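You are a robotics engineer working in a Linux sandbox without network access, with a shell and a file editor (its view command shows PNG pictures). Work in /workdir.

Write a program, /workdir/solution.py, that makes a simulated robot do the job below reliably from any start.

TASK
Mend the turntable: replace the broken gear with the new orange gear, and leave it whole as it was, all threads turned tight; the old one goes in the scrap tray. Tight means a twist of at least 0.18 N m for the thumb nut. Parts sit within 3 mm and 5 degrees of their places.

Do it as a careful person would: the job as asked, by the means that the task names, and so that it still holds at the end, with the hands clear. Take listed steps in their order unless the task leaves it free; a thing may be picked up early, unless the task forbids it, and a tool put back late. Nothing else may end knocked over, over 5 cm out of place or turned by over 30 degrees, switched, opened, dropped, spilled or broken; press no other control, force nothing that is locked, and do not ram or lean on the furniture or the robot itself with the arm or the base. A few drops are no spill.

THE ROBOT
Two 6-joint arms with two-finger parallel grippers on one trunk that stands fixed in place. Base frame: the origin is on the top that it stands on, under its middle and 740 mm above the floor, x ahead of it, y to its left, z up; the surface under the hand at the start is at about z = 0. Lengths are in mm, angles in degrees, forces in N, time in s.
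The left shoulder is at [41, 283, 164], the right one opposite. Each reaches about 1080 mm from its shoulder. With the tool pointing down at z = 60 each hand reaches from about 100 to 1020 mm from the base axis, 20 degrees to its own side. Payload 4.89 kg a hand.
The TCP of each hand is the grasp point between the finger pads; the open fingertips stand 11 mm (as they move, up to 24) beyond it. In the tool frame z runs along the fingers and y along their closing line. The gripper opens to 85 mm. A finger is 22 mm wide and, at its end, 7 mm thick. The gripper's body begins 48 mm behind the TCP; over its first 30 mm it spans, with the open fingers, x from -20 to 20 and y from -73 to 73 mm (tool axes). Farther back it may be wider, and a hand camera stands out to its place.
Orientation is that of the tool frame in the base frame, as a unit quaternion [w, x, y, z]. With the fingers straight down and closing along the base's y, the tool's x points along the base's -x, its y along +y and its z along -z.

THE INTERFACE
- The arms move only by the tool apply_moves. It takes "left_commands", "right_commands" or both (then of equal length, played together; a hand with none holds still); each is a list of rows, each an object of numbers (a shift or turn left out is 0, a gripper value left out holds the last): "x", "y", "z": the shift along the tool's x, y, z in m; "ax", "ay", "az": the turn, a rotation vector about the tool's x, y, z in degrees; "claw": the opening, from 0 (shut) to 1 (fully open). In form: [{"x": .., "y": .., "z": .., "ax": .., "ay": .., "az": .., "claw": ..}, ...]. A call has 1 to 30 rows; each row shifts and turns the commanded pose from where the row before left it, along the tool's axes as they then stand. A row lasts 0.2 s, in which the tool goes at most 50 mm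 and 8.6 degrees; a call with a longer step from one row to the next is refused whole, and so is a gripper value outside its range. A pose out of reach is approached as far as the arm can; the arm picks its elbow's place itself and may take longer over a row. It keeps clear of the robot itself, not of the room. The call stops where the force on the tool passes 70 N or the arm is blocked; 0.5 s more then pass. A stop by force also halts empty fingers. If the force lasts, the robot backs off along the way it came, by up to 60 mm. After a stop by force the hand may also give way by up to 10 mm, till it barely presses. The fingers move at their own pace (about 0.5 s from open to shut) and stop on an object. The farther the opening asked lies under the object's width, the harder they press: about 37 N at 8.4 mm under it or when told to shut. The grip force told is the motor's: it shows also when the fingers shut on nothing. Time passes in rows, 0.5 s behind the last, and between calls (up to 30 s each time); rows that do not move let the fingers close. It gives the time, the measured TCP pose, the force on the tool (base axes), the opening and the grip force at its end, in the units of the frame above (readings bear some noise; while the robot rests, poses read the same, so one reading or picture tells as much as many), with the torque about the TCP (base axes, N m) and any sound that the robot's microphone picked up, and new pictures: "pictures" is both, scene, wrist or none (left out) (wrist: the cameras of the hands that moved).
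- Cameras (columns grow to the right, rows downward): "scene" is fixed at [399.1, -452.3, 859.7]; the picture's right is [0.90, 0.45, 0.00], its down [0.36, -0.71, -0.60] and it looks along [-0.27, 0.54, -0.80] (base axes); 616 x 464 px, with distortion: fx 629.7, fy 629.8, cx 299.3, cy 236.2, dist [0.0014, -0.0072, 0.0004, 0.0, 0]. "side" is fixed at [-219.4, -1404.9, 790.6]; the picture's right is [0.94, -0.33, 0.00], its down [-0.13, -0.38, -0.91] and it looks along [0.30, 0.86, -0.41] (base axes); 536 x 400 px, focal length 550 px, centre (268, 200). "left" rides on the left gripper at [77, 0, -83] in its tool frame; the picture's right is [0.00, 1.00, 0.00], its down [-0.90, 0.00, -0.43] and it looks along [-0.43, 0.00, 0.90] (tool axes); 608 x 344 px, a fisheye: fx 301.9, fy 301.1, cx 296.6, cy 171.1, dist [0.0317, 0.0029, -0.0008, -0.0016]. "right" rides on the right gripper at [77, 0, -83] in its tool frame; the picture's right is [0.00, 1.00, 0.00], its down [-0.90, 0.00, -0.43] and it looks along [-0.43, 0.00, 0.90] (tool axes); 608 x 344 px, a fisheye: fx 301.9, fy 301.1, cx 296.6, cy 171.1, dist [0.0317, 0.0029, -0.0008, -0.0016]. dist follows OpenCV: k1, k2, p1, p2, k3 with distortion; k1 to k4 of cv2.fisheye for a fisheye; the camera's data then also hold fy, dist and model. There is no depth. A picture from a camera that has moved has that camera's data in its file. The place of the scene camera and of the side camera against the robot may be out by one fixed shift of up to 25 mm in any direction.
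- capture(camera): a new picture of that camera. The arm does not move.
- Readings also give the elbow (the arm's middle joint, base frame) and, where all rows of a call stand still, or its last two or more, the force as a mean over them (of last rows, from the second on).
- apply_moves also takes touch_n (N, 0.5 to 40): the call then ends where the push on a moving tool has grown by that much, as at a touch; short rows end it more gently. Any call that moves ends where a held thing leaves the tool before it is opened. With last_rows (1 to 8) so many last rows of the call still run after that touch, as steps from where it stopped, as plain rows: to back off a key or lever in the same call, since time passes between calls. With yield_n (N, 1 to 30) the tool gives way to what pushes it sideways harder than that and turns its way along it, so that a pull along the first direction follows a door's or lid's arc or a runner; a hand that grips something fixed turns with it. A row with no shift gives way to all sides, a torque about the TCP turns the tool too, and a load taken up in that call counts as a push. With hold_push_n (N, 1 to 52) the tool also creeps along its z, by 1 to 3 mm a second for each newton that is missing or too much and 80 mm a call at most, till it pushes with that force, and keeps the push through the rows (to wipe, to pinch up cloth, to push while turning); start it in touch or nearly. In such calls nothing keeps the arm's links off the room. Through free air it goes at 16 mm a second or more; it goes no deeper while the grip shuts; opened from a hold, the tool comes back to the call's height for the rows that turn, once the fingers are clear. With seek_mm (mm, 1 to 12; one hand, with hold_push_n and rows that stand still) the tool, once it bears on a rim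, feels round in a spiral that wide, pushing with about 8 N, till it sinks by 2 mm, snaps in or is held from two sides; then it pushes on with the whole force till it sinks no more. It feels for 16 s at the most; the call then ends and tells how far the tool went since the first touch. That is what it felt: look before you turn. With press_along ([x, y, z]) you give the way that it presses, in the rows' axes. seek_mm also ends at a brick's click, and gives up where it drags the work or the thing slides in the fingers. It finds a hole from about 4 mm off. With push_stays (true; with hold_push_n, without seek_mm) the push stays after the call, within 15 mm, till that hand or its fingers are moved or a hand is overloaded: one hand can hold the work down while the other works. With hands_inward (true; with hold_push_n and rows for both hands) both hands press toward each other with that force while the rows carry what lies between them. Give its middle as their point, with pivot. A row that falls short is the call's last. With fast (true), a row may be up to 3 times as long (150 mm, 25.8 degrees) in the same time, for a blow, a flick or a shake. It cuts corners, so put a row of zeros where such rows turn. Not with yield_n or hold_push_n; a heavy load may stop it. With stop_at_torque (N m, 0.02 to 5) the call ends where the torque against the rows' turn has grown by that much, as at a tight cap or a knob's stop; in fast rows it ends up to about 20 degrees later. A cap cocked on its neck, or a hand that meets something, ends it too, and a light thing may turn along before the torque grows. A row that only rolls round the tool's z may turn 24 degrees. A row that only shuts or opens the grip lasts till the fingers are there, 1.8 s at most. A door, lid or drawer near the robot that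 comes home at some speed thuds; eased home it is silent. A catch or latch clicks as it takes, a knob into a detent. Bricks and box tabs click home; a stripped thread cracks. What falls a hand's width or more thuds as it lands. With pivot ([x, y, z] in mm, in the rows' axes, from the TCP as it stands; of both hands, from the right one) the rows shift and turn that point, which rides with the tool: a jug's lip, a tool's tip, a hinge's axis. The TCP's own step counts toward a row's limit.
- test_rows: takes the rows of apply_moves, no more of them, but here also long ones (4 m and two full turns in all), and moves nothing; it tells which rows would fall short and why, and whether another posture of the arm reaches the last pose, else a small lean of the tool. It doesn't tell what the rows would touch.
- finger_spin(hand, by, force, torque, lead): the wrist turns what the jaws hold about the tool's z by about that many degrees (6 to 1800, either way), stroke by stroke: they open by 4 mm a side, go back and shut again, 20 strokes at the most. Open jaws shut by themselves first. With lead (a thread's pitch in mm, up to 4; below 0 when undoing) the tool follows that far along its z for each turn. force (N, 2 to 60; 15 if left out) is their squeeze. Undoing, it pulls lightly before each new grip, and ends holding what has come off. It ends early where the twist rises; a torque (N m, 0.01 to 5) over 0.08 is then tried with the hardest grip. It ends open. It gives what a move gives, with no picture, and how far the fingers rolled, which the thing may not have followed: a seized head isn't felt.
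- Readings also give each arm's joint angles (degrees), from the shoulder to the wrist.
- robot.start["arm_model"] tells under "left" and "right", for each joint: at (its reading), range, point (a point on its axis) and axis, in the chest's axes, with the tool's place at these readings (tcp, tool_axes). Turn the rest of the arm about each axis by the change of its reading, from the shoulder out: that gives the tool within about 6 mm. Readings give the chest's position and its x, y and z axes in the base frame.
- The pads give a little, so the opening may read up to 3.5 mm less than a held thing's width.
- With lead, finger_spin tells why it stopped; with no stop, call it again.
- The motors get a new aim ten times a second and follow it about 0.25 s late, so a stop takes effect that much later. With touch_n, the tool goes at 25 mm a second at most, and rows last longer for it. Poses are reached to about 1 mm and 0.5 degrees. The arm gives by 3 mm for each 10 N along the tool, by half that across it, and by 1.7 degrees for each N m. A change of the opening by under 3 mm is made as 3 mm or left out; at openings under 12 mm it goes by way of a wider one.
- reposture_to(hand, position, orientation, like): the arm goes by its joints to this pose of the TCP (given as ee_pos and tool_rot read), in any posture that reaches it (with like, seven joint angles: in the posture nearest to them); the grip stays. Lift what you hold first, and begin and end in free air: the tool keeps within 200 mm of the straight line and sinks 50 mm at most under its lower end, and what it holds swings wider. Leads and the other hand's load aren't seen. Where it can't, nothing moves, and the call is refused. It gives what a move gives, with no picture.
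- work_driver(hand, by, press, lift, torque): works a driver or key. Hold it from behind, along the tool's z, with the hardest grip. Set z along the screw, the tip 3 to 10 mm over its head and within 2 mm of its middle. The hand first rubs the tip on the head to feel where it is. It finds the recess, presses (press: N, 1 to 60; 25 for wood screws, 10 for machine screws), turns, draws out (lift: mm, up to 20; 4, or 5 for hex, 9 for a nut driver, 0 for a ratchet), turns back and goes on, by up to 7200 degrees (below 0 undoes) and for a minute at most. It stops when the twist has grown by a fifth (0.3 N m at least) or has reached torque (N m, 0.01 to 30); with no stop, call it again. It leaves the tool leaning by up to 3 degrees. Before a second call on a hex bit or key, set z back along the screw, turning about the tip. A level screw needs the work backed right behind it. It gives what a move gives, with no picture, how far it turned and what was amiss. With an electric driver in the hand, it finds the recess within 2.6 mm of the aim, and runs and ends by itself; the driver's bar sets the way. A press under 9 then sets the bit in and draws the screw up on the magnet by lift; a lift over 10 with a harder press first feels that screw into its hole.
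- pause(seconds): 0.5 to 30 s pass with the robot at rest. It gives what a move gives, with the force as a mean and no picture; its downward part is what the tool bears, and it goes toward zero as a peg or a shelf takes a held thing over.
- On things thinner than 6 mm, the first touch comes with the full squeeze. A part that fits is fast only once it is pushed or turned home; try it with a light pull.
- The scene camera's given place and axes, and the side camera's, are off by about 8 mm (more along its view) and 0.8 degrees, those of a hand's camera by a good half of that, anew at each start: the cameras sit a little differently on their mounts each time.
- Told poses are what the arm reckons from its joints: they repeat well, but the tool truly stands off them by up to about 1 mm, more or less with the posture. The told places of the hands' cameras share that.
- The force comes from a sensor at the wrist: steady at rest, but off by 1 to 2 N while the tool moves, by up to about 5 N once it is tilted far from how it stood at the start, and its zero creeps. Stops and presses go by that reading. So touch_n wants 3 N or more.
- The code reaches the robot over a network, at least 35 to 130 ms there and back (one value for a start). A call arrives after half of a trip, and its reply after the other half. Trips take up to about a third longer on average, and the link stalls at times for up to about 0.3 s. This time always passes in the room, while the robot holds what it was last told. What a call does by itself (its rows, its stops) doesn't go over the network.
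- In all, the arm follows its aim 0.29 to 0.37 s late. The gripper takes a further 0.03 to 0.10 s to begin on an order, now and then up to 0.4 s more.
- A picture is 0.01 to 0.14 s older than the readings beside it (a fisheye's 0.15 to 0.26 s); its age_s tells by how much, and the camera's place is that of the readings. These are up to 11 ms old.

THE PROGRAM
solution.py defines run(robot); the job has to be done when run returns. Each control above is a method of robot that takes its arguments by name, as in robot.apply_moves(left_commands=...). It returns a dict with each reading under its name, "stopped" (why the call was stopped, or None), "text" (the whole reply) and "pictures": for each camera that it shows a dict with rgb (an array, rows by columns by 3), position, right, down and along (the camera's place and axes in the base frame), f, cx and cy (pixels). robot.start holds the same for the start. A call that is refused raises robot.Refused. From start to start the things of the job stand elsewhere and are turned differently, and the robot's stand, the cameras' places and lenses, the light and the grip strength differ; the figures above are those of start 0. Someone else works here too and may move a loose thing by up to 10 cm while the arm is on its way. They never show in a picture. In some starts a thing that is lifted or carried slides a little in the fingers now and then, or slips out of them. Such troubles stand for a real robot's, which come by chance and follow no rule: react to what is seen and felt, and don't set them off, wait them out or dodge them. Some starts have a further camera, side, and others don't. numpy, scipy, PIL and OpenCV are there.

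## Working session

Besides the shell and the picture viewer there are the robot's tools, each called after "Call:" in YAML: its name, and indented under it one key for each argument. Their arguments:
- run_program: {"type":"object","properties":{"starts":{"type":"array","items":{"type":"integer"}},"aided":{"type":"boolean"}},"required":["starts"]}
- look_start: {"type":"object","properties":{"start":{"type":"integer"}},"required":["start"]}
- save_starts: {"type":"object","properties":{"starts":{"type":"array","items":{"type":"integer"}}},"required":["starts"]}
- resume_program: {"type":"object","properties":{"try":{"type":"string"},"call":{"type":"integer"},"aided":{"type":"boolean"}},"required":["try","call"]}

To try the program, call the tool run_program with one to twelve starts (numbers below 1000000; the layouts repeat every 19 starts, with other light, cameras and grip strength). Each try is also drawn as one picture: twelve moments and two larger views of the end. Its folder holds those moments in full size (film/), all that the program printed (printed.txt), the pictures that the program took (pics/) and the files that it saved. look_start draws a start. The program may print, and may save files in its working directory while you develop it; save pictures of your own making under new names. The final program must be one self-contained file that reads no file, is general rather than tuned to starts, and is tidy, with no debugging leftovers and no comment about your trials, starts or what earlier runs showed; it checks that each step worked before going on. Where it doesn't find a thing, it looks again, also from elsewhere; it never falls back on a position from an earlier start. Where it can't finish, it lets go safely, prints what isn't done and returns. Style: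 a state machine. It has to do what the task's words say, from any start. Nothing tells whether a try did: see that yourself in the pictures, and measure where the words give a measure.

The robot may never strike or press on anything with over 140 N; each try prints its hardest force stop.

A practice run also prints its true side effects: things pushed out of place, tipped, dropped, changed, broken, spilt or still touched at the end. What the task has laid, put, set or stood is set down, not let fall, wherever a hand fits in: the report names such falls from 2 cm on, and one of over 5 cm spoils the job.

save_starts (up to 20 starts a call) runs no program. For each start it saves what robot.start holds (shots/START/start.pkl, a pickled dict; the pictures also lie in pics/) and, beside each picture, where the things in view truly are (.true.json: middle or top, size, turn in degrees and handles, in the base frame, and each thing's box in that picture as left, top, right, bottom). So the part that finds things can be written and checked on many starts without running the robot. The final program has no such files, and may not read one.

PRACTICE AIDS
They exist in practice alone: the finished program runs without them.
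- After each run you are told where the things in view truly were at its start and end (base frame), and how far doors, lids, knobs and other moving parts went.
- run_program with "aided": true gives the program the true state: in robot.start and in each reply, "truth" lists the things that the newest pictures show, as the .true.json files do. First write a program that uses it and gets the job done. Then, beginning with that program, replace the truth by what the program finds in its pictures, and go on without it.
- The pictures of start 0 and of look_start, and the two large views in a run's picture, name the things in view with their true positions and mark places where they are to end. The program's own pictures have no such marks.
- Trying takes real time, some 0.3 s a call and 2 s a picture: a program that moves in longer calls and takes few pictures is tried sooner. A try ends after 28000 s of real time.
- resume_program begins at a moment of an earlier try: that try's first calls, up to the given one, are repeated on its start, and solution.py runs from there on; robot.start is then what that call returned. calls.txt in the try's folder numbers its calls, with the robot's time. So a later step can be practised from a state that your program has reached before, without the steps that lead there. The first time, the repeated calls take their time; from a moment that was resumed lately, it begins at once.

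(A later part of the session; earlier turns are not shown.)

Call:
run_program:
  starts: [57,58,59,60,61,62,63,64,65,66,67,68]
  aided: true

```text
start 57: the program ran to its end; ended at 1004 s after 483 calls; force stops 0; side effects: none; picture: runs/018_start57/film.png
truly, at the start (base frame, mm): teal gear middle [220.0, 40.0, 85.0], turned -90.0 degrees; orange gear middle [257.0, 164.0, 13.0], turned -169.0 degrees; blue bridge middle [220.0, 0.0, 82.0], turned -90.0 degrees; dotted platter middle [220.0, 40.0, 120.0], turned -90.0 degrees; thumb nut middle [220.0, 90.0, 94.0], turned -90.0 degrees; thumb nut middle [220.0, -90.0, 94.0], turned -90.0 degrees; broken gear middle [220.0, -7.0, 63.0], turned -90.0 degrees; scrap tray top [150.0, -212.0, 4.0], turned -98.0 degrees; leaflet middle [525.0, -102.0, 133.0], turned -77.0 degrees
truly, at the end (base frame, mm): teal gear middle [220.0, 39.0, 85.0], turned -90.0 degrees; orange gear middle [219.0, -9.0, 63.0], turned 167.0 degrees; blue bridge middle [219.0, -2.0, 81.0], turned -90.0 degrees; dotted platter middle [220.0, 39.0, 120.0], turned -89.0 degrees; thumb nut middle [220.0, 89.0, 94.0], turned -20.0 degrees; thumb nut middle [219.0, -91.0, 94.0], turned -26.0 degrees; broken gear middle [119.0, -223.0, 18.0], turned -30.0 degrees; scrap tray top [150.0, -212.0, 4.0], turned -98.0 degrees; turntable housing middle [219.0, -1.0, 49.0], turned -90.0 degrees; scrap tray middle [150.0, -212.0, 11.0], turned -98.0 degrees; leaflet middle [525.0, -102.0, 133.0], turned -77.0 degrees
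take off the platter: the platter slipped from the fingers
scrap the broken gear: the broken gear slipped from the fingers
fit the bridge: the bridge slipped from the fingers

start 58: the program ran to its end; ended at 962 s after 486 calls; force stops 0; side effects: none; picture: runs/018_start58/film.png
truly, at the start (base frame, mm): teal gear middle [270.0, 90.0, 85.0], turned -90.0 degrees; orange gear middle [167.0, 192.0, 13.0], turned 16.0 degrees; blue bridge middle [270.0, 50.0, 82.0], turned -90.0 degrees; dotted platter middle [270.0, 90.0, 120.0], turned -90.0 degrees; thumb nut middle [270.0, -40.0, 94.0], turned -90.0 degrees; broken gear middle [270.0, 43.0, 63.0], turned -90.0 degrees; scrap tray top [281.0, -199.0, 4.0], turned -108.0 degrees; leaflet middle [565.0, 104.0, 133.0], turned -80.0 degrees; filament spool middle [620.0, 610.0, 32.0], turned -90.0 degrees; scrap tray middle [281.0, -199.0, 11.0], turned -108.0 degrees; turntable housing middle [270.0, 50.0, 49.0], turned -90.0 degrees
truly, at the end (base frame, mm): teal gear middle [270.0, 89.0, 85.0], turned -90.0 degrees; orange gear middle [270.0, 42.0, 63.0], turned 15.0 degrees; blue bridge middle [270.0, 50.0, 81.0], turned -90.0 degrees; dotted platter middle [270.0, 89.0, 120.0], turned -90.0 degrees; thumb nut middle [271.0, -41.0, 94.0], turned -91.0 degrees; broken gear middle [281.0, -201.0, 17.0], turned -105.0 degrees; scrap tray top [281.0, -199.0, 4.0], turned -109.0 degrees; turntable housing middle [270.0, 49.0, 49.0], turned -90.0 degrees; leaflet middle [565.0, 104.0, 133.0], turned -80.0 degrees; scrap tray middle [281.0, -199.0, 11.0], turned -109.0 degrees
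take off the near nut: the near nut slipped from the fingers
take off the bridge: the bridge slipped from the fingers
scrap the broken gear: the broken gear slipped from the fingers

start 59: the program ran to its end; ended at 1138 s after 550 calls; force stops 0; side effects: none; picture: runs/018_start59/film.png
truly, at the start (base frame, mm): teal gear middle [220.0, 240.0, 85.0], turned -90.0 degrees; orange gear middle [410.0, 268.0, 13.0], turned 159.0 degrees; blue bridge middle [220.0, 200.0, 82.0], turned -90.0 degrees; dotted platter middle [220.0, 240.0, 120.0], turned -90.0 degrees; thumb nut middle [220.0, 110.0, 94.0], turned -90.0 degrees; broken gear middle [220.0, 193.0, 63.0], turned -90.0 degrees; scrap tray top [306.0, -93.0, 4.0], turned -92.0 degrees; leaflet middle [563.0, 110.0, 133.0], turned -91.0 degrees; scrap tray middle [306.0, -93.0, 11.0], turned -92.0 degrees; turntable housing middle [220.0, 200.0, 49.0], turned -90.0 degrees
truly, at the end (base frame, mm): teal gear middle [220.0, 240.0, 85.0], turned -90.0 degrees; orange gear middle [220.0, 193.0, 63.0], turned 167.0 degrees; blue bridge middle [220.0, 199.0, 81.0], turned -90.0 degrees; dotted platter middle [220.0, 240.0, 120.0], turned -89.0 degrees; thumb nut middle [219.0, 110.0, 94.0], turned -157.0 degrees; broken gear middle [304.0, -93.0, 17.0], turned -91.0 degrees; scrap tray top [306.0, -93.0, 4.0], turned -92.0 degrees; turntable housing middle [220.0, 200.0, 49.0], turned -91.0 degrees; leaflet middle [563.0, 110.0, 133.0], turned -91.0 degrees
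scrap the broken gear: the broken gear slipped from the fingers
fit the bridge: the bridge slipped from the fingers
fit the near nut: the near nut slipped from the fingers

start 60: the program ran to its end; ended at 1326 s after 619 calls; force stops 0; side effects: none; picture: runs/018_start60/film.png
truly, at the start (base frame, mm): teal gear middle [220.0, 190.0, 85.0], turned -90.0 degrees; orange gear middle [259.0, 347.0, 13.0], turned -142.0 degrees; blue bridge middle [220.0, 150.0, 82.0], turned -90.0 degrees; dotted platter middle [220.0, 190.0, 120.0], turned -90.0 degrees; thumb nut middle [220.0, 240.0, 94.0], turned -90.0 degrees; thumb nut middle [220.0, 60.0, 94.0], turned -90.0 degrees; broken gear middle [220.0, 143.0, 63.0], turned -90.0 degrees; scrap tray top [277.0, -88.0, 4.0], turned -110.0 degrees; leaflet middle [483.0, 257.0, 133.0], turned -91.0 degrees; filament spool middle [570.0, 710.0, 32.0], turned -90.0 degrees; turntable housing middle [220.0, 150.0, 49.0], turned -90.0 degrees; scrap tray middle [277.0, -88.0, 11.0], turned -110.0 degrees
truly, at the end (base frame, mm): teal gear middle [218.0, 191.0, 85.0], turned -88.0 degrees; orange gear middle [219.0, 144.0, 63.0], turned -139.0 degrees; blue bridge middle [218.0, 151.0, 81.0], turned -88.0 degrees; dotted platter middle [218.0, 191.0, 120.0], turned -90.0 degrees; thumb nut middle [216.0, 240.0, 94.0], turned 93.0 degrees; thumb nut middle [221.0, 60.0, 94.0], turned 56.0 degrees; broken gear middle [277.0, -88.0, 17.0], turned -134.0 degrees; scrap tray top [277.0, -88.0, 4.0], turned -110.0 degrees; turntable housing middle [218.0, 150.0, 49.0], turned -89.0 degrees; leaflet middle [483.0, 257.0, 133.0], turned -91.0 degrees; scrap tray middle [277.0, -88.0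, 11.0], turned -110.0 degrees
take off the platter: the platter slipped from the fingers
take off the near nut: the near nut slipped from the fingers
take off the far nut: the far nut slipped from the fingers
take off the bridge: the bridge slipped from the fingers
scrap the broken gear: the broken gear slipped from the fingers
fit the bridge: the bridge slipped from the fingers

start 61: the program ran to its end; ended at 933 s after 443 calls; force stops 0; side effects: none; picture: runs/018_start61/film.png
truly, at the start (base frame, mm): teal gear middle [270.0, 190.0, 85.0], turned -90.0 degrees; orange gear middle [130.0, 304.0, 13.0], turned -179.0 degrees; blue bridge middle [270.0, 150.0, 82.0], turned -90.0 degrees; dotted platter middle [270.0, 190.0, 120.0], turned -90.0 degrees; thumb nut middle [270.0, 240.0, 94.0], turned -90.0 degrees; thumb nut middle [270.0, 60.0, 94.0], turned -90.0 degrees; broken gear middle [270.0, 143.0, 63.0], turned -90.0 degrees; scrap tray top [354.0, -194.0, 4.0], turned -74.0 degrees; leaflet middle [523.0, 206.0, 133.0], turned -91.0 degrees; turntable housing middle [270.0, 150.0, 49.0], turned -90.0 degrees; scrap tray middle [354.0, -194.0, 11.0], turned -74.0 degrees; filament spool middle [620.0, 710.0, 32.0], turned -90.0 degrees
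truly, at the end (base frame, mm): teal gear middle [270.0, 190.0, 85.0], turned -94.0 degrees; orange gear middle [269.0, 143.0, 63.0], turned -165.0 degrees; blue bridge middle [269.0, 149.0, 81.0], turned -90.0 degrees; dotted platter middle [270.0, 190.0, 120.0], turned -90.0 degrees; thumb nut middle [270.0, 240.0, 94.0], turned -110.0 degrees; thumb nut middle [269.0, 60.0, 94.0], turned -31.0 degrees; broken gear middle [354.0, -194.0, 17.0], turned -90.0 degrees; scrap tray top [354.0, -194.0, 4.0], turned -74.0 degrees; turntable housing middle [270.0, 150.0, 49.0], turned -90.0 degrees; leaflet middle [523.0, 206.0, 133.0], turned -91.0 degrees
take off the bridge: the bridge slipped from the fingers

start 62: the program ran to its end; ended at 1154 s after 535 calls; force stops 0; side effects: none; picture: runs/018_start62/film.png
truly, at the start (base frame, mm): teal gear middle [220.0, 40.0, 85.0], turned -90.0 degrees; orange gear middle [293.0, 187.0, 13.0], turned -90.0 degrees; blue bridge middle [220.0, 0.0, 82.0], turned -90.0 degrees; dotted platter middle [220.0, 40.0, 120.0], turned -90.0 degrees; thumb nut middle [220.0, -90.0, 94.0], turned -90.0 degrees; broken gear middle [220.0, -7.0, 63.0], turned -90.0 degrees; scrap tray top [166.0, -210.0, 4.0], turned -103.0 degrees; leaflet middle [496.0, -22.0, 133.0], turned -76.0 degrees
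truly, at the end (base frame, mm): teal gear middle [220.0, 37.0, 85.0], turned -85.0 degrees; orange gear middle [221.0, -10.0, 63.0], turned -16.0 degrees; blue bridge middle [221.0, -3.0, 81.0], turned -89.0 degrees; dotted platter middle [220.0, 37.0, 120.0], turned -90.0 degrees; thumb nut middle [221.0, -93.0, 94.0], turned 141.0 degrees; broken gear middle [169.0, -201.0, 17.0], turned -91.0 degrees; scrap tray top [166.0, -210.0, 4.0], turned -103.0 degrees; turntable housing middle [220.0, -3.0, 49.0], turned -89.0 degrees; leaflet middle [496.0, -22.0, 133.0], turned -76.0 degrees; scrap tray middle [166.0, -210.0, 11.0], turned -103.0 degrees
take off the near nut: the near nut slipped from the fingers
take off the far nut: the far nut slipped from the fingers
take off the bridge: the bridge slipped from the fingers
scrap the broken gear: the broken gear slipped from the fingers
fit the near nut: the near nut slipped from the fingers

start 63: the program ran to its end; ended at 1827 s after 739 calls; force stops 0; side effects: none; picture: runs/018_start63/film.png
truly, at the start (base frame, mm): teal gear middle [320.0, 90.0, 85.0], turned -90.0 degrees; orange gear middle [441.0, 109.0, 13.0], turned 62.0 degrees; blue bridge middle [320.0, 50.0, 82.0], turned -90.0 degrees; dotted platter middle [320.0, 90.0, 120.0], turned -90.0 degrees; thumb nut middle [320.0, 140.0, 94.0], turned -90.0 degrees; thumb nut middle [320.0, -40.0, 94.0], turned -90.0 degrees; broken gear middle [320.0, 43.0, 63.0], turned -90.0 degrees; scrap tray top [378.0, -149.0, 4.0], turned -166.0 degrees; scrap tray middle [378.0, -149.0, 11.0], turned -166.0 degrees; leaflet middle [648.0, 30.0, 133.0], turned -106.0 degrees; turntable housing middle [320.0, 50.0, 49.0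], turned -90.0 degrees; filament spool middle [670.0, 610.0, 32.0], turned -90.0 degrees; stepper motor middle [700.0, -530.0, 31.0], turned -75.0 degrees
truly, at the end (base frame, mm): teal gear middle [320.0, 90.0, 85.0], turned -90.0 degrees; orange gear middle [441.0, 109.0, 13.0], turned 62.0 degrees; blue bridge middle [192.0, -77.0, 5.0], turned -60.0 degrees; dotted platter middle [192.0, 247.0, 13.0], turned -90.0 degrees; thumb nut middle [192.0, 103.0, 8.0], turned -112.0 degrees; thumb nut middle [219.0, 35.0, 8.0], turned -117.0 degrees; broken gear middle [427.0, -248.0, 16.0], turned -3.0 degrees; scrap tray top [379.0, -154.0, 4.0], turned -164.0 degrees; scrap tray middle [379.0, -154.0, 11.0], turned -164.0 degrees; turntable housing middle [320.0, 50.0, 49.0], turned -90.0 degrees
take off the near nut: the near nut slipped from the fingers
scrap the broken gear: the broken gear slipped from the fingers
scrap the broken gear: the broken gear does not come to lie upright
scrap the broken gear: the broken gear does not come to lie upright
scrap the broken gear: the broken gear does not come to lie upright
scrap the broken gear: the broken gear does not come to lie upright
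scrap the broken gear: the broken gear does not come to lie upright
scrap the broken gear: the broken gear does not come to lie upright
scrap the broken gear: the broken gear does not come to lie upright
not done: scrap the broken gear, fit the new gear, fit the bridge, fit the far nut, fit the near nut, fit the platter

start 64: the program ran to its end; ended at 1158 s after 547 calls; force stops 0; side effects: none; picture: runs/018_start64/film.png
truly, at the start (base frame, mm): teal gear middle [270.0, 190.0, 85.0], turned -90.0 degrees; orange gear middle [315.0, 364.0, 13.0], turned -131.0 degrees; blue bridge middle [270.0, 150.0, 82.0], turned -90.0 degrees; dotted platter middle [270.0, 190.0, 120.0], turned -90.0 degrees; thumb nut middle [270.0, 240.0, 94.0], turned -90.0 degrees; thumb nut middle [270.0, 60.0, 94.0], turned -90.0 degrees; broken gear middle [270.0, 143.0, 63.0], turned -90.0 degrees; scrap tray top [418.0, -167.0, 4.0], turned -113.0 degrees; filament spool middle [620.0, 710.0, 32.0], turned -90.0 degrees; leaflet middle [593.0, 205.0, 133.0], turned -108.0 degrees; scrap tray middle [418.0, -167.0, 11.0], turned -113.0 degrees; turntable housing middle [270.0, 150.0, 49.0], turned -90.0 degrees
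truly, at the end (base frame, mm): teal gear middle [268.0, 190.0, 85.0], turned -90.0 degrees; orange gear middle [268.0, 143.0, 63.0], turned -141.0 degrees; blue bridge middle [268.0, 149.0, 81.0], turned -90.0 degrees; dotted platter middle [268.0, 190.0, 120.0], turned -90.0 degrees; thumb nut middle [268.0, 239.0, 94.0], turned 133.0 degrees; thumb nut middle [269.0, 59.0, 94.0], turned 79.0 degrees; broken gear middle [406.0, -148.0, 25.0], turned -86.0 degrees; scrap tray top [417.0, -167.0, 4.0], turned -113.0 degrees; turntable housing middle [269.0, 149.0, 49.0], turned -90.0 degrees; leaflet middle [593.0, 205.0, 133.0], turned -108.0 degrees
take off the near nut: the near nut slipped from the fingers
take off the far nut: the far nut slipped from the fingers
take off the far nut: the fingers did not get down beside the far nut
take off the far nut: the far nut slipped from the fingers
take off the far nut: the right hand did not get to [139. 172. 160.]
take off the bridge: the bridge slipped from the fingers
scrap the broken gear: the broken gear slipped from the fingers
fit the bridge: the bridge slipped from the fingers

start 65: the program ran to its end; ended at 1185 s after 577 calls; force stops 0; side effects: none; picture: runs/018_start65/film.png
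truly, at the start (base frame, mm): teal gear middle [320.0, 90.0, 85.0], turned -90.0 degrees; orange gear middle [539.0, 299.0, 13.0], turned -60.0 degrees; blue bridge middle [320.0, 50.0, 82.0], turned -90.0 degrees; dotted platter middle [320.0, 90.0, 120.0], turned -90.0 degrees; thumb nut middle [320.0, -40.0, 94.0], turned -90.0 degrees; broken gear middle [320.0, 43.0, 63.0], turned -90.0 degrees; scrap tray top [366.0, -142.0, 4.0], turned -62.0 degrees; leaflet middle [674.0, -56.0, 133.0], turned -92.0 degrees; scrap tray middle [366.0, -142.0, 11.0], turned -62.0 degrees; turntable housing middle [320.0, 50.0, 49.0], turned -90.0 degrees
truly, at the end (base frame, mm): teal gear middle [319.0, 89.0, 85.0], turned -90.0 degrees; orange gear middle [319.0, 42.0, 63.0], turned -167.0 degrees; blue bridge middle [319.0, 49.0, 81.0], turned -90.0 degrees; dotted platter middle [319.0, 89.0, 120.0], turned -88.0 degrees; thumb nut middle [318.0, -41.0, 94.0], turned 14.0 degrees; broken gear middle [365.0, -144.0, 17.0], turned -90.0 degrees; scrap tray top [366.0, -142.0, 4.0], turned -62.0 degrees; turntable housing middle [319.0, 49.0, 49.0], turned -90.0 degrees; scrap tray middle [366.0, -142.0, 11.0], turned -62.0 degrees; leaflet middle [674.0, -56.0, 133.0], turned -92.0 degrees
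take off the near nut: the near nut slipped from the fingers
take off the far nut: the far nut slipped from the fingers
fit the bridge: the fingers missed the bridge
fit the bridge: the bridge slipped from the fingers
fit the near nut: the near nut slipped from the fingers

start 66: the program ran to its end; ended at 646 s after 337 calls; force stops 0; side effects: none; picture: runs/018_start66/film.png
truly, at the start (base frame, mm): teal gear middle [220.0, 90.0, 85.0], turned -90.0 degrees; orange gear middle [272.0, 285.0, 13.0], turned 53.0 degrees; blue bridge middle [220.0, 50.0, 82.0], turned -90.0 degrees; dotted platter middle [220.0, 90.0, 120.0], turned -90.0 degrees; thumb nut middle [220.0, -40.0, 94.0], turned -90.0 degrees; broken gear middle [220.0, 43.0, 63.0], turned -90.0 degrees; scrap tray top [341.0, -241.0, 4.0], turned -117.0 degrees; leaflet middle [502.0, 70.0, 133.0], turned -87.0 degrees; stepper motor middle [600.0, -530.0, 31.0], turned -75.0 degrees; filament spool middle [570.0, 610.0, 32.0], turned -90.0 degrees; scrap tray middle [341.0, -241.0, 11.0], turned -117.0 degrees
truly, at the end (base frame, mm): teal gear middle [220.0, 89.0, 85.0], turned -90.0 degrees; orange gear middle [220.0, 43.0, 63.0], turned -90.0 degrees; blue bridge middle [238.0, -49.0, 68.0], turned -115.0 degrees; dotted platter middle [169.0, 260.0, 13.0], turned -90.0 degrees; thumb nut middle [348.0, -28.0, 8.0], turned -158.0 degrees; thumb nut middle [348.0, 43.0, 8.0], turned -158.0 degrees; broken gear middle [341.0, -239.0, 17.0], turned -90.0 degrees; scrap tray top [341.0, -241.0, 4.0], turned -117.0 degrees; turntable housing middle [220.0, 50.0, 49.0], turned -90.0 degrees; leaflet middle [502.0, 70.0, 133.0], turned -87.0 degrees; scrap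 tray middle [341.0, -241.0, 11.0], turned -117.0 degrees
fit the new gear: the new gear slipped from the fingers
fit the bridge: the bridge slipped from the fingers
fit the bridge: the bridge cannot be gripped
fit the bridge: the bridge cannot be gripped
fit the bridge: the bridge cannot be gripped
fit the bridge: the bridge cannot be gripped
fit the bridge: the bridge cannot be gripped
fit the bridge: the bridge cannot be gripped
fit the bridge: the bridge cannot be gripped
not done: fit the bridge, fit the far nut, fit the near nut, fit the platter

start 67: the program ran to its end; ended at 960 s after 456 calls; force stops 0; side effects: none; picture: runs/018_start67/film.png
truly, at the start (base frame, mm): teal gear middle [320.0, 240.0, 85.0], turned -90.0 degrees; orange gear middle [265.0, 393.0, 13.0], turned -126.0 degrees; blue bridge middle [320.0, 200.0, 82.0], turned -90.0 degrees; dotted platter middle [320.0, 240.0, 120.0], turned -90.0 degrees; thumb nut middle [320.0, 290.0, 94.0], turned -90.0 degrees; thumb nut middle [320.0, 110.0, 94.0], turned -90.0 degrees; broken gear middle [320.0, 193.0, 63.0], turned -90.0 degrees; scrap tray top [478.0, -87.0, 4.0], turned -69.0 degrees; scrap tray middle [478.0, -87.0, 11.0], turned -69.0 degrees; leaflet middle [583.0, 228.0, 133.0], turned -71.0 degrees; turntable housing middle [320.0, 200.0, 49.0], turned -90.0 degrees
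truly, at the end (base frame, mm): teal gear middle [320.0, 239.0, 85.0], turned -90.0 degrees; orange gear middle [320.0, 192.0, 63.0], turned -115.0 degrees; blue bridge middle [320.0, 199.0, 81.0], turned -90.0 degrees; dotted platter middle [320.0, 239.0, 120.0], turned -90.0 degrees; thumb nut middle [320.0, 289.0, 94.0], turned -5.0 degrees; thumb nut middle [320.0, 109.0, 94.0], turned -1.0 degrees; broken gear middle [481.0, -88.0, 17.0], turned -90.0 degrees; scrap tray top [478.0, -87.0, 4.0], turned -69.0 degrees; turntable housing middle [320.0, 199.0, 49.0], turned -90.0 degrees; leaflet middle [583.0, 228.0, 133.0], turned -71.0 degrees
take off the bridge: the bridge slipped from the fingers

start 68: the program ran to its end; ended at 1216 s after 607 calls; force stops 0; side effects: none; picture: runs/018_start68/film.png
truly, at the start (base frame, mm): teal gear middle [320.0, 140.0, 85.0], turned -90.0 degrees; orange gear middle [262.0, 266.0, 13.0], turned 3.0 degrees; blue bridge middle [320.0, 100.0, 82.0], turned -90.0 degrees; dotted platter middle [320.0, 140.0, 120.0], turned -90.0 degrees; thumb nut middle [320.0, 190.0, 94.0], turned -90.0 degrees; thumb nut middle [320.0, 10.0, 94.0], turned -90.0 degrees; broken gear middle [320.0, 93.0, 63.0], turned -90.0 degrees; scrap tray top [278.0, -107.0, 4.0], turned -65.0 degrees; leaflet middle [637.0, -21.0, 133.0], turned -98.0 degrees; filament spool middle [670.0, 660.0, 32.0], turned -90.0 degrees; turntable housing middle [320.0, 100.0, 49.0], turned -90.0 degrees; scrap tray middle [278.0, -107.0, 11.0], turned -65.0 degrees
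truly, at the end (base frame, mm): teal gear middle [320.0, 140.0, 85.0], turned -90.0 degrees; orange gear middle [320.0, 93.0, 63.0], turned -37.0 degrees; blue bridge middle [320.0, 100.0, 81.0], turned -90.0 degrees; dotted platter middle [320.0, 140.0, 120.0], turned -90.0 degrees; thumb nut middle [320.0, 190.0, 94.0], turned 126.0 degrees; thumb nut middle [320.0, 10.0, 94.0], turned -19.0 degrees; broken gear middle [277.0, -106.0, 17.0], turned -90.0 degrees; scrap tray top [278.0, -107.0, 4.0], turned -65.0 degrees; turntable housing middle [320.0, 100.0, 49.0], turned -90.0 degrees; scrap tray middle [278.0, -107.0, 11.0], turned -65.0 degrees; leaflet middle [637.0, -21.0, 133.0], turned -98.0 degrees
take off the platter: the platter slipped from the fingers
take off the near nut: the near nut slipped from the fingers
fit the new gear: the fingers missed the new gear
fit the new gear: the new gear slipped from the fingers
fit the bridge: the bridge slipped from the fingers
fit the bridge: the bridge slipped from the fingers
fit the far nut: the far nut slipped from the fingers
```

```bash
cd /workdir/dev; ls; wc -l p1_vision.py p2_arm.py p3_job.py; cat build.py
```

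```text
bak_p2_014.py
bak_p3_014.py
build.py
c2.py
c3.py
c4.py
c5.py
c6.py
cal0.py
cal1.py
e1.py
e2.py
e3.py
e4.py
e5.py
ed.py
g1.py
g2.py
gauge.pkl
hooks.py
inh.py
lib0.py
lib1.py
lint.py
mkset.py
mont.py
old_p2.py
old_p3.py
p1_vision.py
p2_arm.py
p3_job.py
rv.py
s1.py
s10.py
s2.py
s3.py
s4.py
s5.py
s6.py
s7.py
s8.py
s9.py
set_011.pkl
set_012.pkl
set_014.pkl
sv.py
t.py
t1.py
t2.py
tv.py
vis0.py
x1.py
xdrop.py
  671 p1_vision.py
  314 p2_arm.py
  855 p3_job.py
 1840 total
#!/usr/bin/env python3
"""build.py [final] | [-r state.pkl] [-x extra.py]"""
import sys,base64,zlib,re,ast
D='/workdir/dev/'
src=''.join(open(D+f).read() for f in ('p1_vision.py','p2_arm.py','p3_job.py'))
a=sys.argv[1:]
if a!=['final']:
    res,call='',0
    if '-r' in a:
        f=a[a.index('-r')+1]; res=base64.b64encode(zlib.compress(open(f,'rb').read())).decode(); call=int(re.findall(r'state_(\d+)',f)[0])
    src+='\nRESUME=%r\nCALL0=%d\n'%(res,call)+open(D+'hooks.py').read()
    if '-x' in a: src+=open(a[a.index('-x')+1]).read()
ast.parse(src); open('/workdir/solution.py','w').write(src); print('built',len(src.splitlines()))
```

```bash
cd /workdir/dev; sed -n 1,420p p3_job.py
```

```text
# ---------------------------------------------------------------- getting about

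SURVEY_Z, LOOK_Z = 380.0, 160.0
CARRY_GAP, EMPTY_GAP = 32.0, 60.0
SURVEY_STATIONS = (((230, -20), 0), ((230, 230), 0), ((330, -260), 0), ((400, 100), 0), ((250, 200), 150),
                   ((300, -150), 150), ((330, 230), 60))
SPARE_OPENING = 18.0
PARKED_PLANE = -110.0


@dataclass
class Grip:
    """Where the TCP stands and how the tool is turned to take a part, and the part's width there."""
    point: np.ndarray
    yaw: float
    lean: np.ndarray
    width: float


class Bench:
    """What is known of the things on the table, and how the hands get about over them."""

    def __init__(self, robot):
        self.right, self.left = Arm(robot, 'right'), Arm(robot, 'left')
        self.table = Table()
        self.housing = self.tray = None
        self.platter, self.bridge = make_platter(), make_bridge()
        self.near_nut, self.far_nut = self.nuts = make_nut('near nut', -STUD_U), make_nut('far nut', STUD_U)
        self.old_gear, self.new_gear = make_gear('broken gear', 'grey'), make_gear('new gear', 'orange')
        self.parts = [self.platter, *self.nuts, self.bridge, self.old_gear, self.new_gear]

    def seat(self, part, yaw=0.0):
        return self.housing.carry(Pose.level(part.seat, yaw))

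    def is_seated(self, part):
        return part.pose is not None and apart(part.pose.p, self.seat(part).p) < 3 and part.pose.p[2] > PLATE_Z - 3

    def is_in_tray(self, point):
        return self.tray is not None and np.all(np.abs(self.tray.local(point)) < (42, 32, 30))

    def heights(self, *ignored):
        lying = [p for p in self.parts if p.pose is not None and p not in (self.right.part, self.left.part, *ignored)]
        return self.table.heights(self.housing, self.tray, lying)

    @staticmethod
    def load_balls(part, tool):
        return np.column_stack([tool.carry(part.held).at(part.points), np.zeros(len(part.points))])

    def floors(self, arm, way, opening):
        """The lowest heights at which the hand and its load clear everything along a level way."""
        heights, floors = self.heights(), []
        for place, yaw, lean in way:
            balls, gap = arm.balls(at_height(place, 0), yaw, lean, opening), EMPTY_GAP
            if arm.part is not None:
                tool = Pose(at_height(place, 0), arm.axes(yaw, lean))
                balls, gap = np.vstack([balls, self.load_balls(arm.part, tool)]), CARRY_GAP
            floors.append(max(self.table.lift_needed(heights, balls, 13.0), gap - min(balls[:, 2] - balls[:, 3])))
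        return np.minimum(floors, SURVEY_Z)

    def travel(self, arm, point, yaw, lean=NO_LEAN, opening=None, settle=0):
        """Go to a point over whatever is in the way. A part is carried no higher than need be."""
        way = arm.way(point, yaw, lean)
        floors = ndimage.maximum_filter1d(self.floors(arm, way, max(arm.opening, opening or 0)), 3)
        direct = np.linspace(arm.place[2], point[2], len(way))
        if arm.part is not None:
            direct[1:-1] = 0
        steps = np.arange(len(way))
        levels = np.max(np.maximum(floors, direct) - 38.0 * np.abs(steps[:, None] - steps), axis=1)
        if levels[0] > arm.place[2] + 1:
            arm.rise(levels[0])
        path = [(at_height(place, z), yaw, lean) for (place, yaw, lean), z in zip(way[1:], levels[1:])]
        if levels[-1] > point[2] + 1:
            arm.glide(path, opening)
            arm.move(point, yaw, lean, settle=settle)
        else:
            arm.glide(path, opening, settle)

    def park_left(self):
        if apart(self.left.place, self.left.folded(PARKED_PLANE)) > 20:
            self.right.rise(max(self.right.place[2], SURVEY_Z), opening=OPEN)
            self.left.swing(PARKED_PLANE)

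    def look(self, point, yaw):
        arm = self.right
        point = arm.within_reach(np.array(point, float))
        self.travel(arm, point, arm.allowed(point, yaw, near=yaw), opening=OPEN, settle=3)
        return arm.view()

    def look_at(self, target, yaw, z=LOOK_Z, ahead=40):
        """Look at a place with the TCP about this far ahead of it, from where the hand has room."""
        arm, heights = self.right, self.heights()
        points = [arm.within_reach(at_height(target + heading(yaw) * shift, z + up))
                  for up in (0, 140) for shift in (ahead, 0, -ahead)]
        roomy = (point for point in points if self.table.clearance(heights, arm.balls(point, yaw, NO_LEAN, OPEN)) > 15)
        return self.look(next(roomy, points[-1]), yaw)

    def survey(self, station):
        view = self.look(at_height(station[0], SURVEY_Z), station[1])
        if self.housing is not None:
            self.table.note(view, self.housing)
        return view

    def along_bridge(self):
        return self.right.allowed(self.housing.p, self.housing.yaw, 180, near=self.right.plane(self.housing.p))

    @staticmethod
    def top_grip(part, pose, yaw):
        return Grip(pose.p + UP * (part.tip + fingertip(part.width)), yaw, NO_LEAN, part.width)

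    def room(self, arm, heights, grip):
        """How far the open hand stays from other things at this grip; far below zero if it is out of reach."""
        if not arm.reaches(grip.point, grip.yaw, grip.lean):
            return -100.0
        return self.table.clearance(heights, arm.balls(grip.point, grip.yaw, grip.lean, grip.width + SPARE_OPENING))

    def best_grip(self, arm, part):
        """The grip from above that leaves the hand most room at an upright part."""
        point, heights = part.pose.p, self.heights(part)
        liked = arm.allowed(point, self.housing.yaw, 180, near=arm.plane(point))
        if part is self.bridge:
            yaws = [arm.allowed(point, part.pose.yaw + liked - self.housing.yaw, near=liked)]
        else:
            yaws = [y for y in liked + np.arange(-180, 181, 15) if abs(y - arm.plane(point)) < WRIST_TWIST]
        return max((self.top_grip(part, part.pose, yaw) for yaw in yaws),
                   key=lambda grip: min(self.room(arm, heights, grip), 20) - 0.02 * abs(grip.yaw - liked))


# ---------------------------------------------------------------- finding things

class Finder(Bench):
    """Finds and measures things with the right hand's camera."""

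    def measure_housing(self):
        """Fit the top plate's outline in two pictures from opposite sides. Returns the pictures."""
        arm, housing = self.right, self.housing
        across = arm.allowed(housing.p, housing.yaw - 90, 180, near=0)
        views = [self.look_at(housing.p, yaw, 172.0)
                 for yaw in sorted((across, across + 180), key=lambda yaw: abs(yaw - arm.yaw))]
        for span, swing, cell in ((4, 2, 1.0), (20, 12, 1.5), (110, 36, 2.5)):
            start = sweep(views[0], PLATE_OUTLINE, housing, span, np.arange(-swing, swing + 1, cell), cell)
            pose, share = fit_outline(views, PLATE_OUTLINE, start, LEVEL, UP)
            if share > 0.5:
                for part in filter(self.is_seated, self.parts):
                    part.pose = pose.carry(housing.relative(part.pose))
                self.housing = pose
                return views if apart(pose.p, housing.p) < 25 else self.measure_housing()
        raise Stuck('the housing is not where it was')

    def measure_hex(self):
        """The pose of the hexagon on top of the teal gear's shaft."""
        views = self.measure_housing()
        start = self.housing.carry(Pose.level((SHAFT_U, 0, SHAFT_Z)))
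        start = sweep(views[0], HEX_OUTLINE, start, 1.5, np.arange(-30, 30, 5), 0.5)
        pose, share = fit_outline(views, HEX_OUTLINE, start, LEVEL, UP, (1.2, 0.8))
        if share < 0.4:
            raise Stuck('the top of the shaft does not show')
        return pose

    def measure_mesh(self):
        """The yaw, against the housing, at which a gear on the pin meshes with its two neighbours."""
        housing = self.housing
        view = self.look_at(housing.at((PIN_U, -25, 0)), housing.yaw - 90, 150.0)
        offsets = []
        for u, teeth, radii, colour, facing in ((PINION_U, PINION_TEETH, (13, 15.5), 'brass', 0),
                                                (SHAFT_U, TEAL_TEETH, (23.7, 26), 'teal', 180)):
            tooth, clarity = tooth_phase(view, housing.at((u, 0, TEETH_Z)), teeth, radii, colour)
            if clarity > 0.2:
                gap = wrap(tooth + 180 / teeth - housing.yaw - facing, 360 / teeth)
                offsets.append(np.exp(-1j * math.radians(gap * teeth)))
        return math.degrees(np.angle(sum(offsets))) / GEAR_TEETH

    def seen_height(self, part):
        """How far above its seat a part is seen. If it doesn't show there, it has gone astray."""
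        views = self.measure_housing()
        seat = self.seat(part)
        fits = [fit_outline(views, part.outline, Pose(seat.p + UP * z, seat.R), np.eye(3)) for z in (0, 3, 6, 12)]
        part.pose, share = max(fits, key=lambda fit: fit[1])
        if share < 0.33 or not self.is_seated(part):
            raise lost(part, 'does not show in its place')
        return part.pose.p[2] - seat.p[2]

    def search(self, spot, last):
        """Look over the whole table for a thing; of several, take the one nearest to its last place."""
        for station in sorted(SURVEY_STATIONS, key=lambda s: 0 if last is None else apart(s[0], last.p)):
            view = self.survey(station)
            found = spot(view, view.tool.p[:2], 520)
            if found:
                return min(found, key=lambda pose: 0 if last is None else apart(pose.p, last.p))
        return None

    def spotter(self, part):
        """A function that lists the places in a picture where this part may lie."""
        others = [p.pose for p in self.parts if p is not part and p.pose is not None and p.colour == part.colour]

        def spot(view, middle, span):
            return [pose for pose in spot_part(view, part, middle, span)
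                    if all(apart(pose.p, other.p) > 20 for other in others)
                    and np.any(np.abs(self.housing.local(pose.p)[:2]) > PLATE_HALF)]
        return spot

    def locate(self, part):
        """Find an upright part on the mat exactly, from close above."""
        spot = self.spotter(part)
        part.pose = part.pose or self.search(spot, None)
        if part.pose is None:
            raise Stuck(f'the {part.name} was not found')
        for attempt in range(4):
            last = part.pose
            yaw = self.best_grip(self.right, part).yaw - 90 * (part is self.bridge)
            view = self.look_at(last.p, yaw + 180 * (attempt == 2), LOOK_Z + 30 * (attempt % 2))
            rough = spot(view, last.p[:2], 200)
            exact = [pose for pose, share in (refine_part(view, part, p) for p in (*rough, last)) if share > 0.45]
            pose = min(exact or rough, key=lambda pose: apart(pose.p, last.p), default=None) or self.search(spot, last)
            if pose is None:
                break
            if part is self.platter:
                pose = Pose.level(pose.p, last.yaw + wrap(pose.yaw - last.yaw, 30))
            elif part is self.new_gear:
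                pose = Pose.level(pose.p, tooth_phase(view, pose.p + UP * 9, GEAR_TEETH, (19, 22), 'orange')[0])
            part.pose = pose
            if exact and apart(pose.p, last.p) < 15:
                return
        raise lost(part, 'does not lie as it was left')

    def locate_tray(self):
        """Find the tray exactly. Returns the picture."""
        for _ in range(4):
            if self.tray is not None:
                offset = self.tray.p - self.right.base
                view = self.look_at(self.tray.p, bearing(offset) + 180 * (np.linalg.norm(offset) < 260), 220.0)
                for pose in spot_tray(view, self.tray.p[:2], 220):
                    start = sweep(view, TRAY_OUTLINE, pose, 6, np.arange(-4, 4.5, 2), 1.5)
                    self.tray = fit_outline([view], TRAY_OUTLINE, start, LEVEL, UP)[0]
                    return view
            self.tray = self.search(spot_tray, self.tray) or self.tray
        raise Stuck('the scrap tray was not found')

    def lookalikes(self, part):
        """The known solids whose colour may be taken for this part's."""
        colours = ('grey', 'black') if part.colour in ('grey', 'black') else (part.colour,)
        solids = [p.pose.at(solid) for p in self.parts for solid in p.solids
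                  if p is not part and p.colour in colours and p.pose is not None]
        built_in = {'brass': [cylinder(17.0, PLATE_Z, TEETH_Z, PINION_U)],
                    'grey': [block(PLATE_HALF, 0, PLATE_Z), *(cylinder(6.0, PLATE_Z, STUD_Z, u)
                                                              for u in (-STUD_U, PIN_U, STUD_U))]}
        return solids + [self.housing.at(solid) for solid in built_in.get(part.colour, [])]

    def stray_pose(self, views, part, near):
        """The pose of a part in pictures from several sides, by its bore or else by its silhouettes; or None."""
        if part.underside is not None:
            taken = [p.pose.at(UP * p.height) for p in self.parts if p is not part and p.pose is not None]
            bores = [bore for bore in find_bores(views, part.colour)
                     if apart(bore, near) < 300 and all(np.linalg.norm(bore - other) > 8 for other in taken)]
            for bore in bores[:6]:
                pose, share = fit_at_bore(views, part, bore)
                if share > 0.55:
                    return pose
        grid, fixtures = self.table.grid, self.table.heights(None, None, [])
        supports = self.heights(part) * (fixtures == 0)
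        silhouettes = [Silhouette(view, part, self.lookalikes(part)) for view in views]
        for middle in carve(silhouettes, part, near, lambda points: grid.read(fixtures, points) == 0):
            pose, share = fit_silhouettes(silhouettes, part, middle)
            if share > 0.45:
                pose = fit_face(views, part, pose) if part.underside is None else pose
                points = pose.at(part.points)
                if points[:, 2].min() < grid.read(supports, points).max() + 12:
                    return pose
        return None

    def likely_places(self, part):
        """Where to look for a stray part: where it was last, where a survey shows its like, then everywhere."""
        last = part.pose
        yield last.at(part.waist)
        seen = self.search(self.spotter(part), last)
        if seen is not None:
            yield seen.p
        yield from sorted((at_height(spot, 0) for spot, _ in SURVEY_STATIONS[:4]), key=lambda spot: apart(spot, last.p))

    def locate_stray(self, part):
        """Find a part however it lies."""
        for near in self.likely_places(part):
            for _ in range(2):
                plane = self.right.plane(near)
                yaws = sorted(plane + np.array([-135, -45, 45, 135]), reverse=bool(self.right.yaw > plane))
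                pose = self.stray_pose([self.look_at(near, yaw, 200.0, -60) for yaw in yaws], part, near)
                if pose is None:
                    break
                if apart(pose.at(part.waist), near) < 70:
                    part.pose = pose if part is self.bridge else Pose(pose.p, leaning(pose.R[:, 2], part.pose.yaw))
                    return
                near = pose.at(part.waist)
        raise Stuck(f'the {part.name} was not found')


# ---------------------------------------------------------------- handling parts

SEATED_WITHIN = 1.5
RIGHT_REACH = 845.0
PITCHES = np.arange(-25.0, 66.0, 5.0)
TIGHTEN_TO = 0.26


class Handler(Finder):
    """Grips, carries, sets down, puts in and screws on parts."""

    def close_on(self, arm, part, grip):
        """Come at a part along the fingers and shut them on it."""
        part.missed.append(grip)
        tool = Pose(grip.point, arm.axes(grip.yaw, grip.lean))
        before = tool.at((0, 0, tool.local(part.pose.at(part.points))[:, 2].min() - fingertip(grip.width) - 12))
        self.travel(arm, before, grip.yaw, grip.lean, min(grip.width + SPARE_OPENING, OPEN))
        arm.hover(before, grip.yaw, grip.lean)
        arm.move(grip.point, lean=grip.lean, touch_n=6)
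        if np.linalg.norm(arm.tool.p - grip.point) > (7.5 if part.astray else 3.0):
            raise Stuck(f'the fingers did not get down beside the {part.name}')
        arm.grip(0, settle=2)
        if abs(arm.opening - grip.width + 1) > 4.5:
            raise Stuck(f'the fingers missed the {part.name}')
        part.missed.clear()
        held = arm.tool.relative(part.pose)
        across = held.at(part.points)[:, 1]
        part.held = Pose(held.p - [0, (across.min() + across.max()) / 2, 0], held.R)
        arm.part, arm.gripped = part, arm.opening

    def gauge(self, arm):
        """See how the held part sits in the fingers: first whether it has slid down, then where it is."""
        part, view, tool = arm.part, arm.view(), arm.tool
        pose = tool.carry(part.held)

        def fit(start, shifts):
            if part is self.platter:
                found, count = fit_dots(view, start, shifts, UP)
                return found, count / 12
            return fit_outline([view], part.outline, start, shifts, UP if part is self.bridge else ())

        free, _ = max((fit(Pose(pose.p - UP * z, pose.R), np.eye(3)) for z in (0, 3, 6, 9)), key=lambda f: f[1])
        pose, share = fit(free if free.p[2] < pose.p[2] - 1.3 else pose, LEVEL)
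        if share < 0.5 or part is self.bridge and not shows_shaft_hole(view, pose):
            raise Stuck(f'the {part.name} has shifted in the fingers')
        part.held = tool.relative(pose)

    @staticmethod
    def tool_pose(arm, pose):
        """The place, yaw and lean of the tool that put the held part at this pose."""
        held = arm.part.held
        axes = pose.R @ held.R.T
        place = pose.p - axes @ held.p
        yaw, lean = arm.yaw_and_lean(axes)
        return place, arm.allowed(place, yaw), lean if np.linalg.norm(lean) > 1.0 else NO_LEAN

    @staticmethod
    def let_go(arm):
        """Open the fingers and draw them up, clear of the part."""
        part, arm.part = arm.part, None
        part.pose = arm.tool.carry(part.held)
        arm.grip(arm.opening + 14)
        arm.rise(arm.place[2] + part.height + 10)

    def set_down(self, arm, pose):
        part = arm.part
        place, yaw, lean = self.tool_pose(arm, pose)
        self.travel(arm, place + UP * 25, yaw, lean)
        arm.move(place - UP * 8, lean=lean, touch_n=3.5)
        if arm.tool.p[2] > place[2] + 12:
            raise Stuck(f'the {part.name} met something on its way down')
        self.let_go(arm)
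        part.pose = Pose(at_height(part.pose.p, pose.p[2]), pose.R)

    def free_places(self, arm, part):
        """Level poses on bare mat with room for the part and for the hand, the best first."""
        table, heights = self.table, self.heights(part)
        room = table.free_room(heights)
        points = table.points[::3, ::3].reshape(-1, 3)
        points = np.array([p for p in points[points[:, 0] < table.far_edge() - 160]
                           if all(310 < apart(p, a.base) < 740 for a in (arm, self.right))])
        spine, girth = (np.linspace(-90, 90, 9), 22) if part is self.bridge else ([0], part.radius)
        options = []
        for swing in ((0, -30, 30, -60, -90) if part is self.bridge else (0,)):
            along = np.outer(spine, heading(self.housing.yaw + swing))
            margins = table.grid.read(room, points[:, None] + along).min(1) - girth
            costs = np.linalg.norm(points - self.housing.p, axis=1) + abs(swing) + 5 * np.maximum(40 - margins, 0)
            options += [(costs[i], self.housing.yaw + swing, points[i]) for i in np.nonzero(margins > 12)[0]]
        for _, yaw, point in sorted(options, key=lambda option: option[0]):
            pose = Pose.level(point, yaw)
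            grip = self.top_grip(part, pose, arm.allowed(point, yaw, 180, near=arm.plane(point)))
            if self.room(arm, heights, grip) > 15:
                yield pose
        raise Stuck(f'there is no room for the {part.name}')

    def parking_place(self, arm, part):
        """A free place that a fresh picture shows to be free."""
        place = next(self.free_places(arm, part))
        for _ in range(4):
            self.table.note(self.look_at(place.p, 0.0, 240.0), self.housing)
            place, last = next(self.free_places(arm, part)), place
            if apart(place.p, last.p) < 40:
                break
        return place

    def lay_aside(self, arm):
        """Set the held part on bare mat, turned as near to upright as the hand can lean."""
        part, heights = arm.part, self.heights()
        pitch = max(PITCHES, key=lambda p: (arm.pitched(0, p) @ part.held.R)[2, 2] - 1e-5 * abs(p))
        for place in self.free_places(arm, part):
            plane = arm.plane(place.p)
            along = arm.allowed(place.p, place.yaw, 180, near=plane)
            for yaw in (along,) if part is self.bridge else (plane - 45, plane + 45):
                axes = arm.pitched(yaw, pitch) @ part.held.R
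                pose = Pose(at_height(place.p - axes @ part.waist, -(part.points @ axes[2]).min()), axes)
                if self.room(arm, heights, Grip(*self.tool_pose(arm, pose), arm.opening)) > 20:
                    self.set_down(arm, pose)
                    return

    def withdraw(self, arm):
        """Draw the held part straight up, off whatever it sits on or between."""
        part = arm.part
        top = arm.place[2] + self.table.lift_needed(self.heights(), self.load_balls(part, arm.tool), 5.0)
        for _ in range(5):
```

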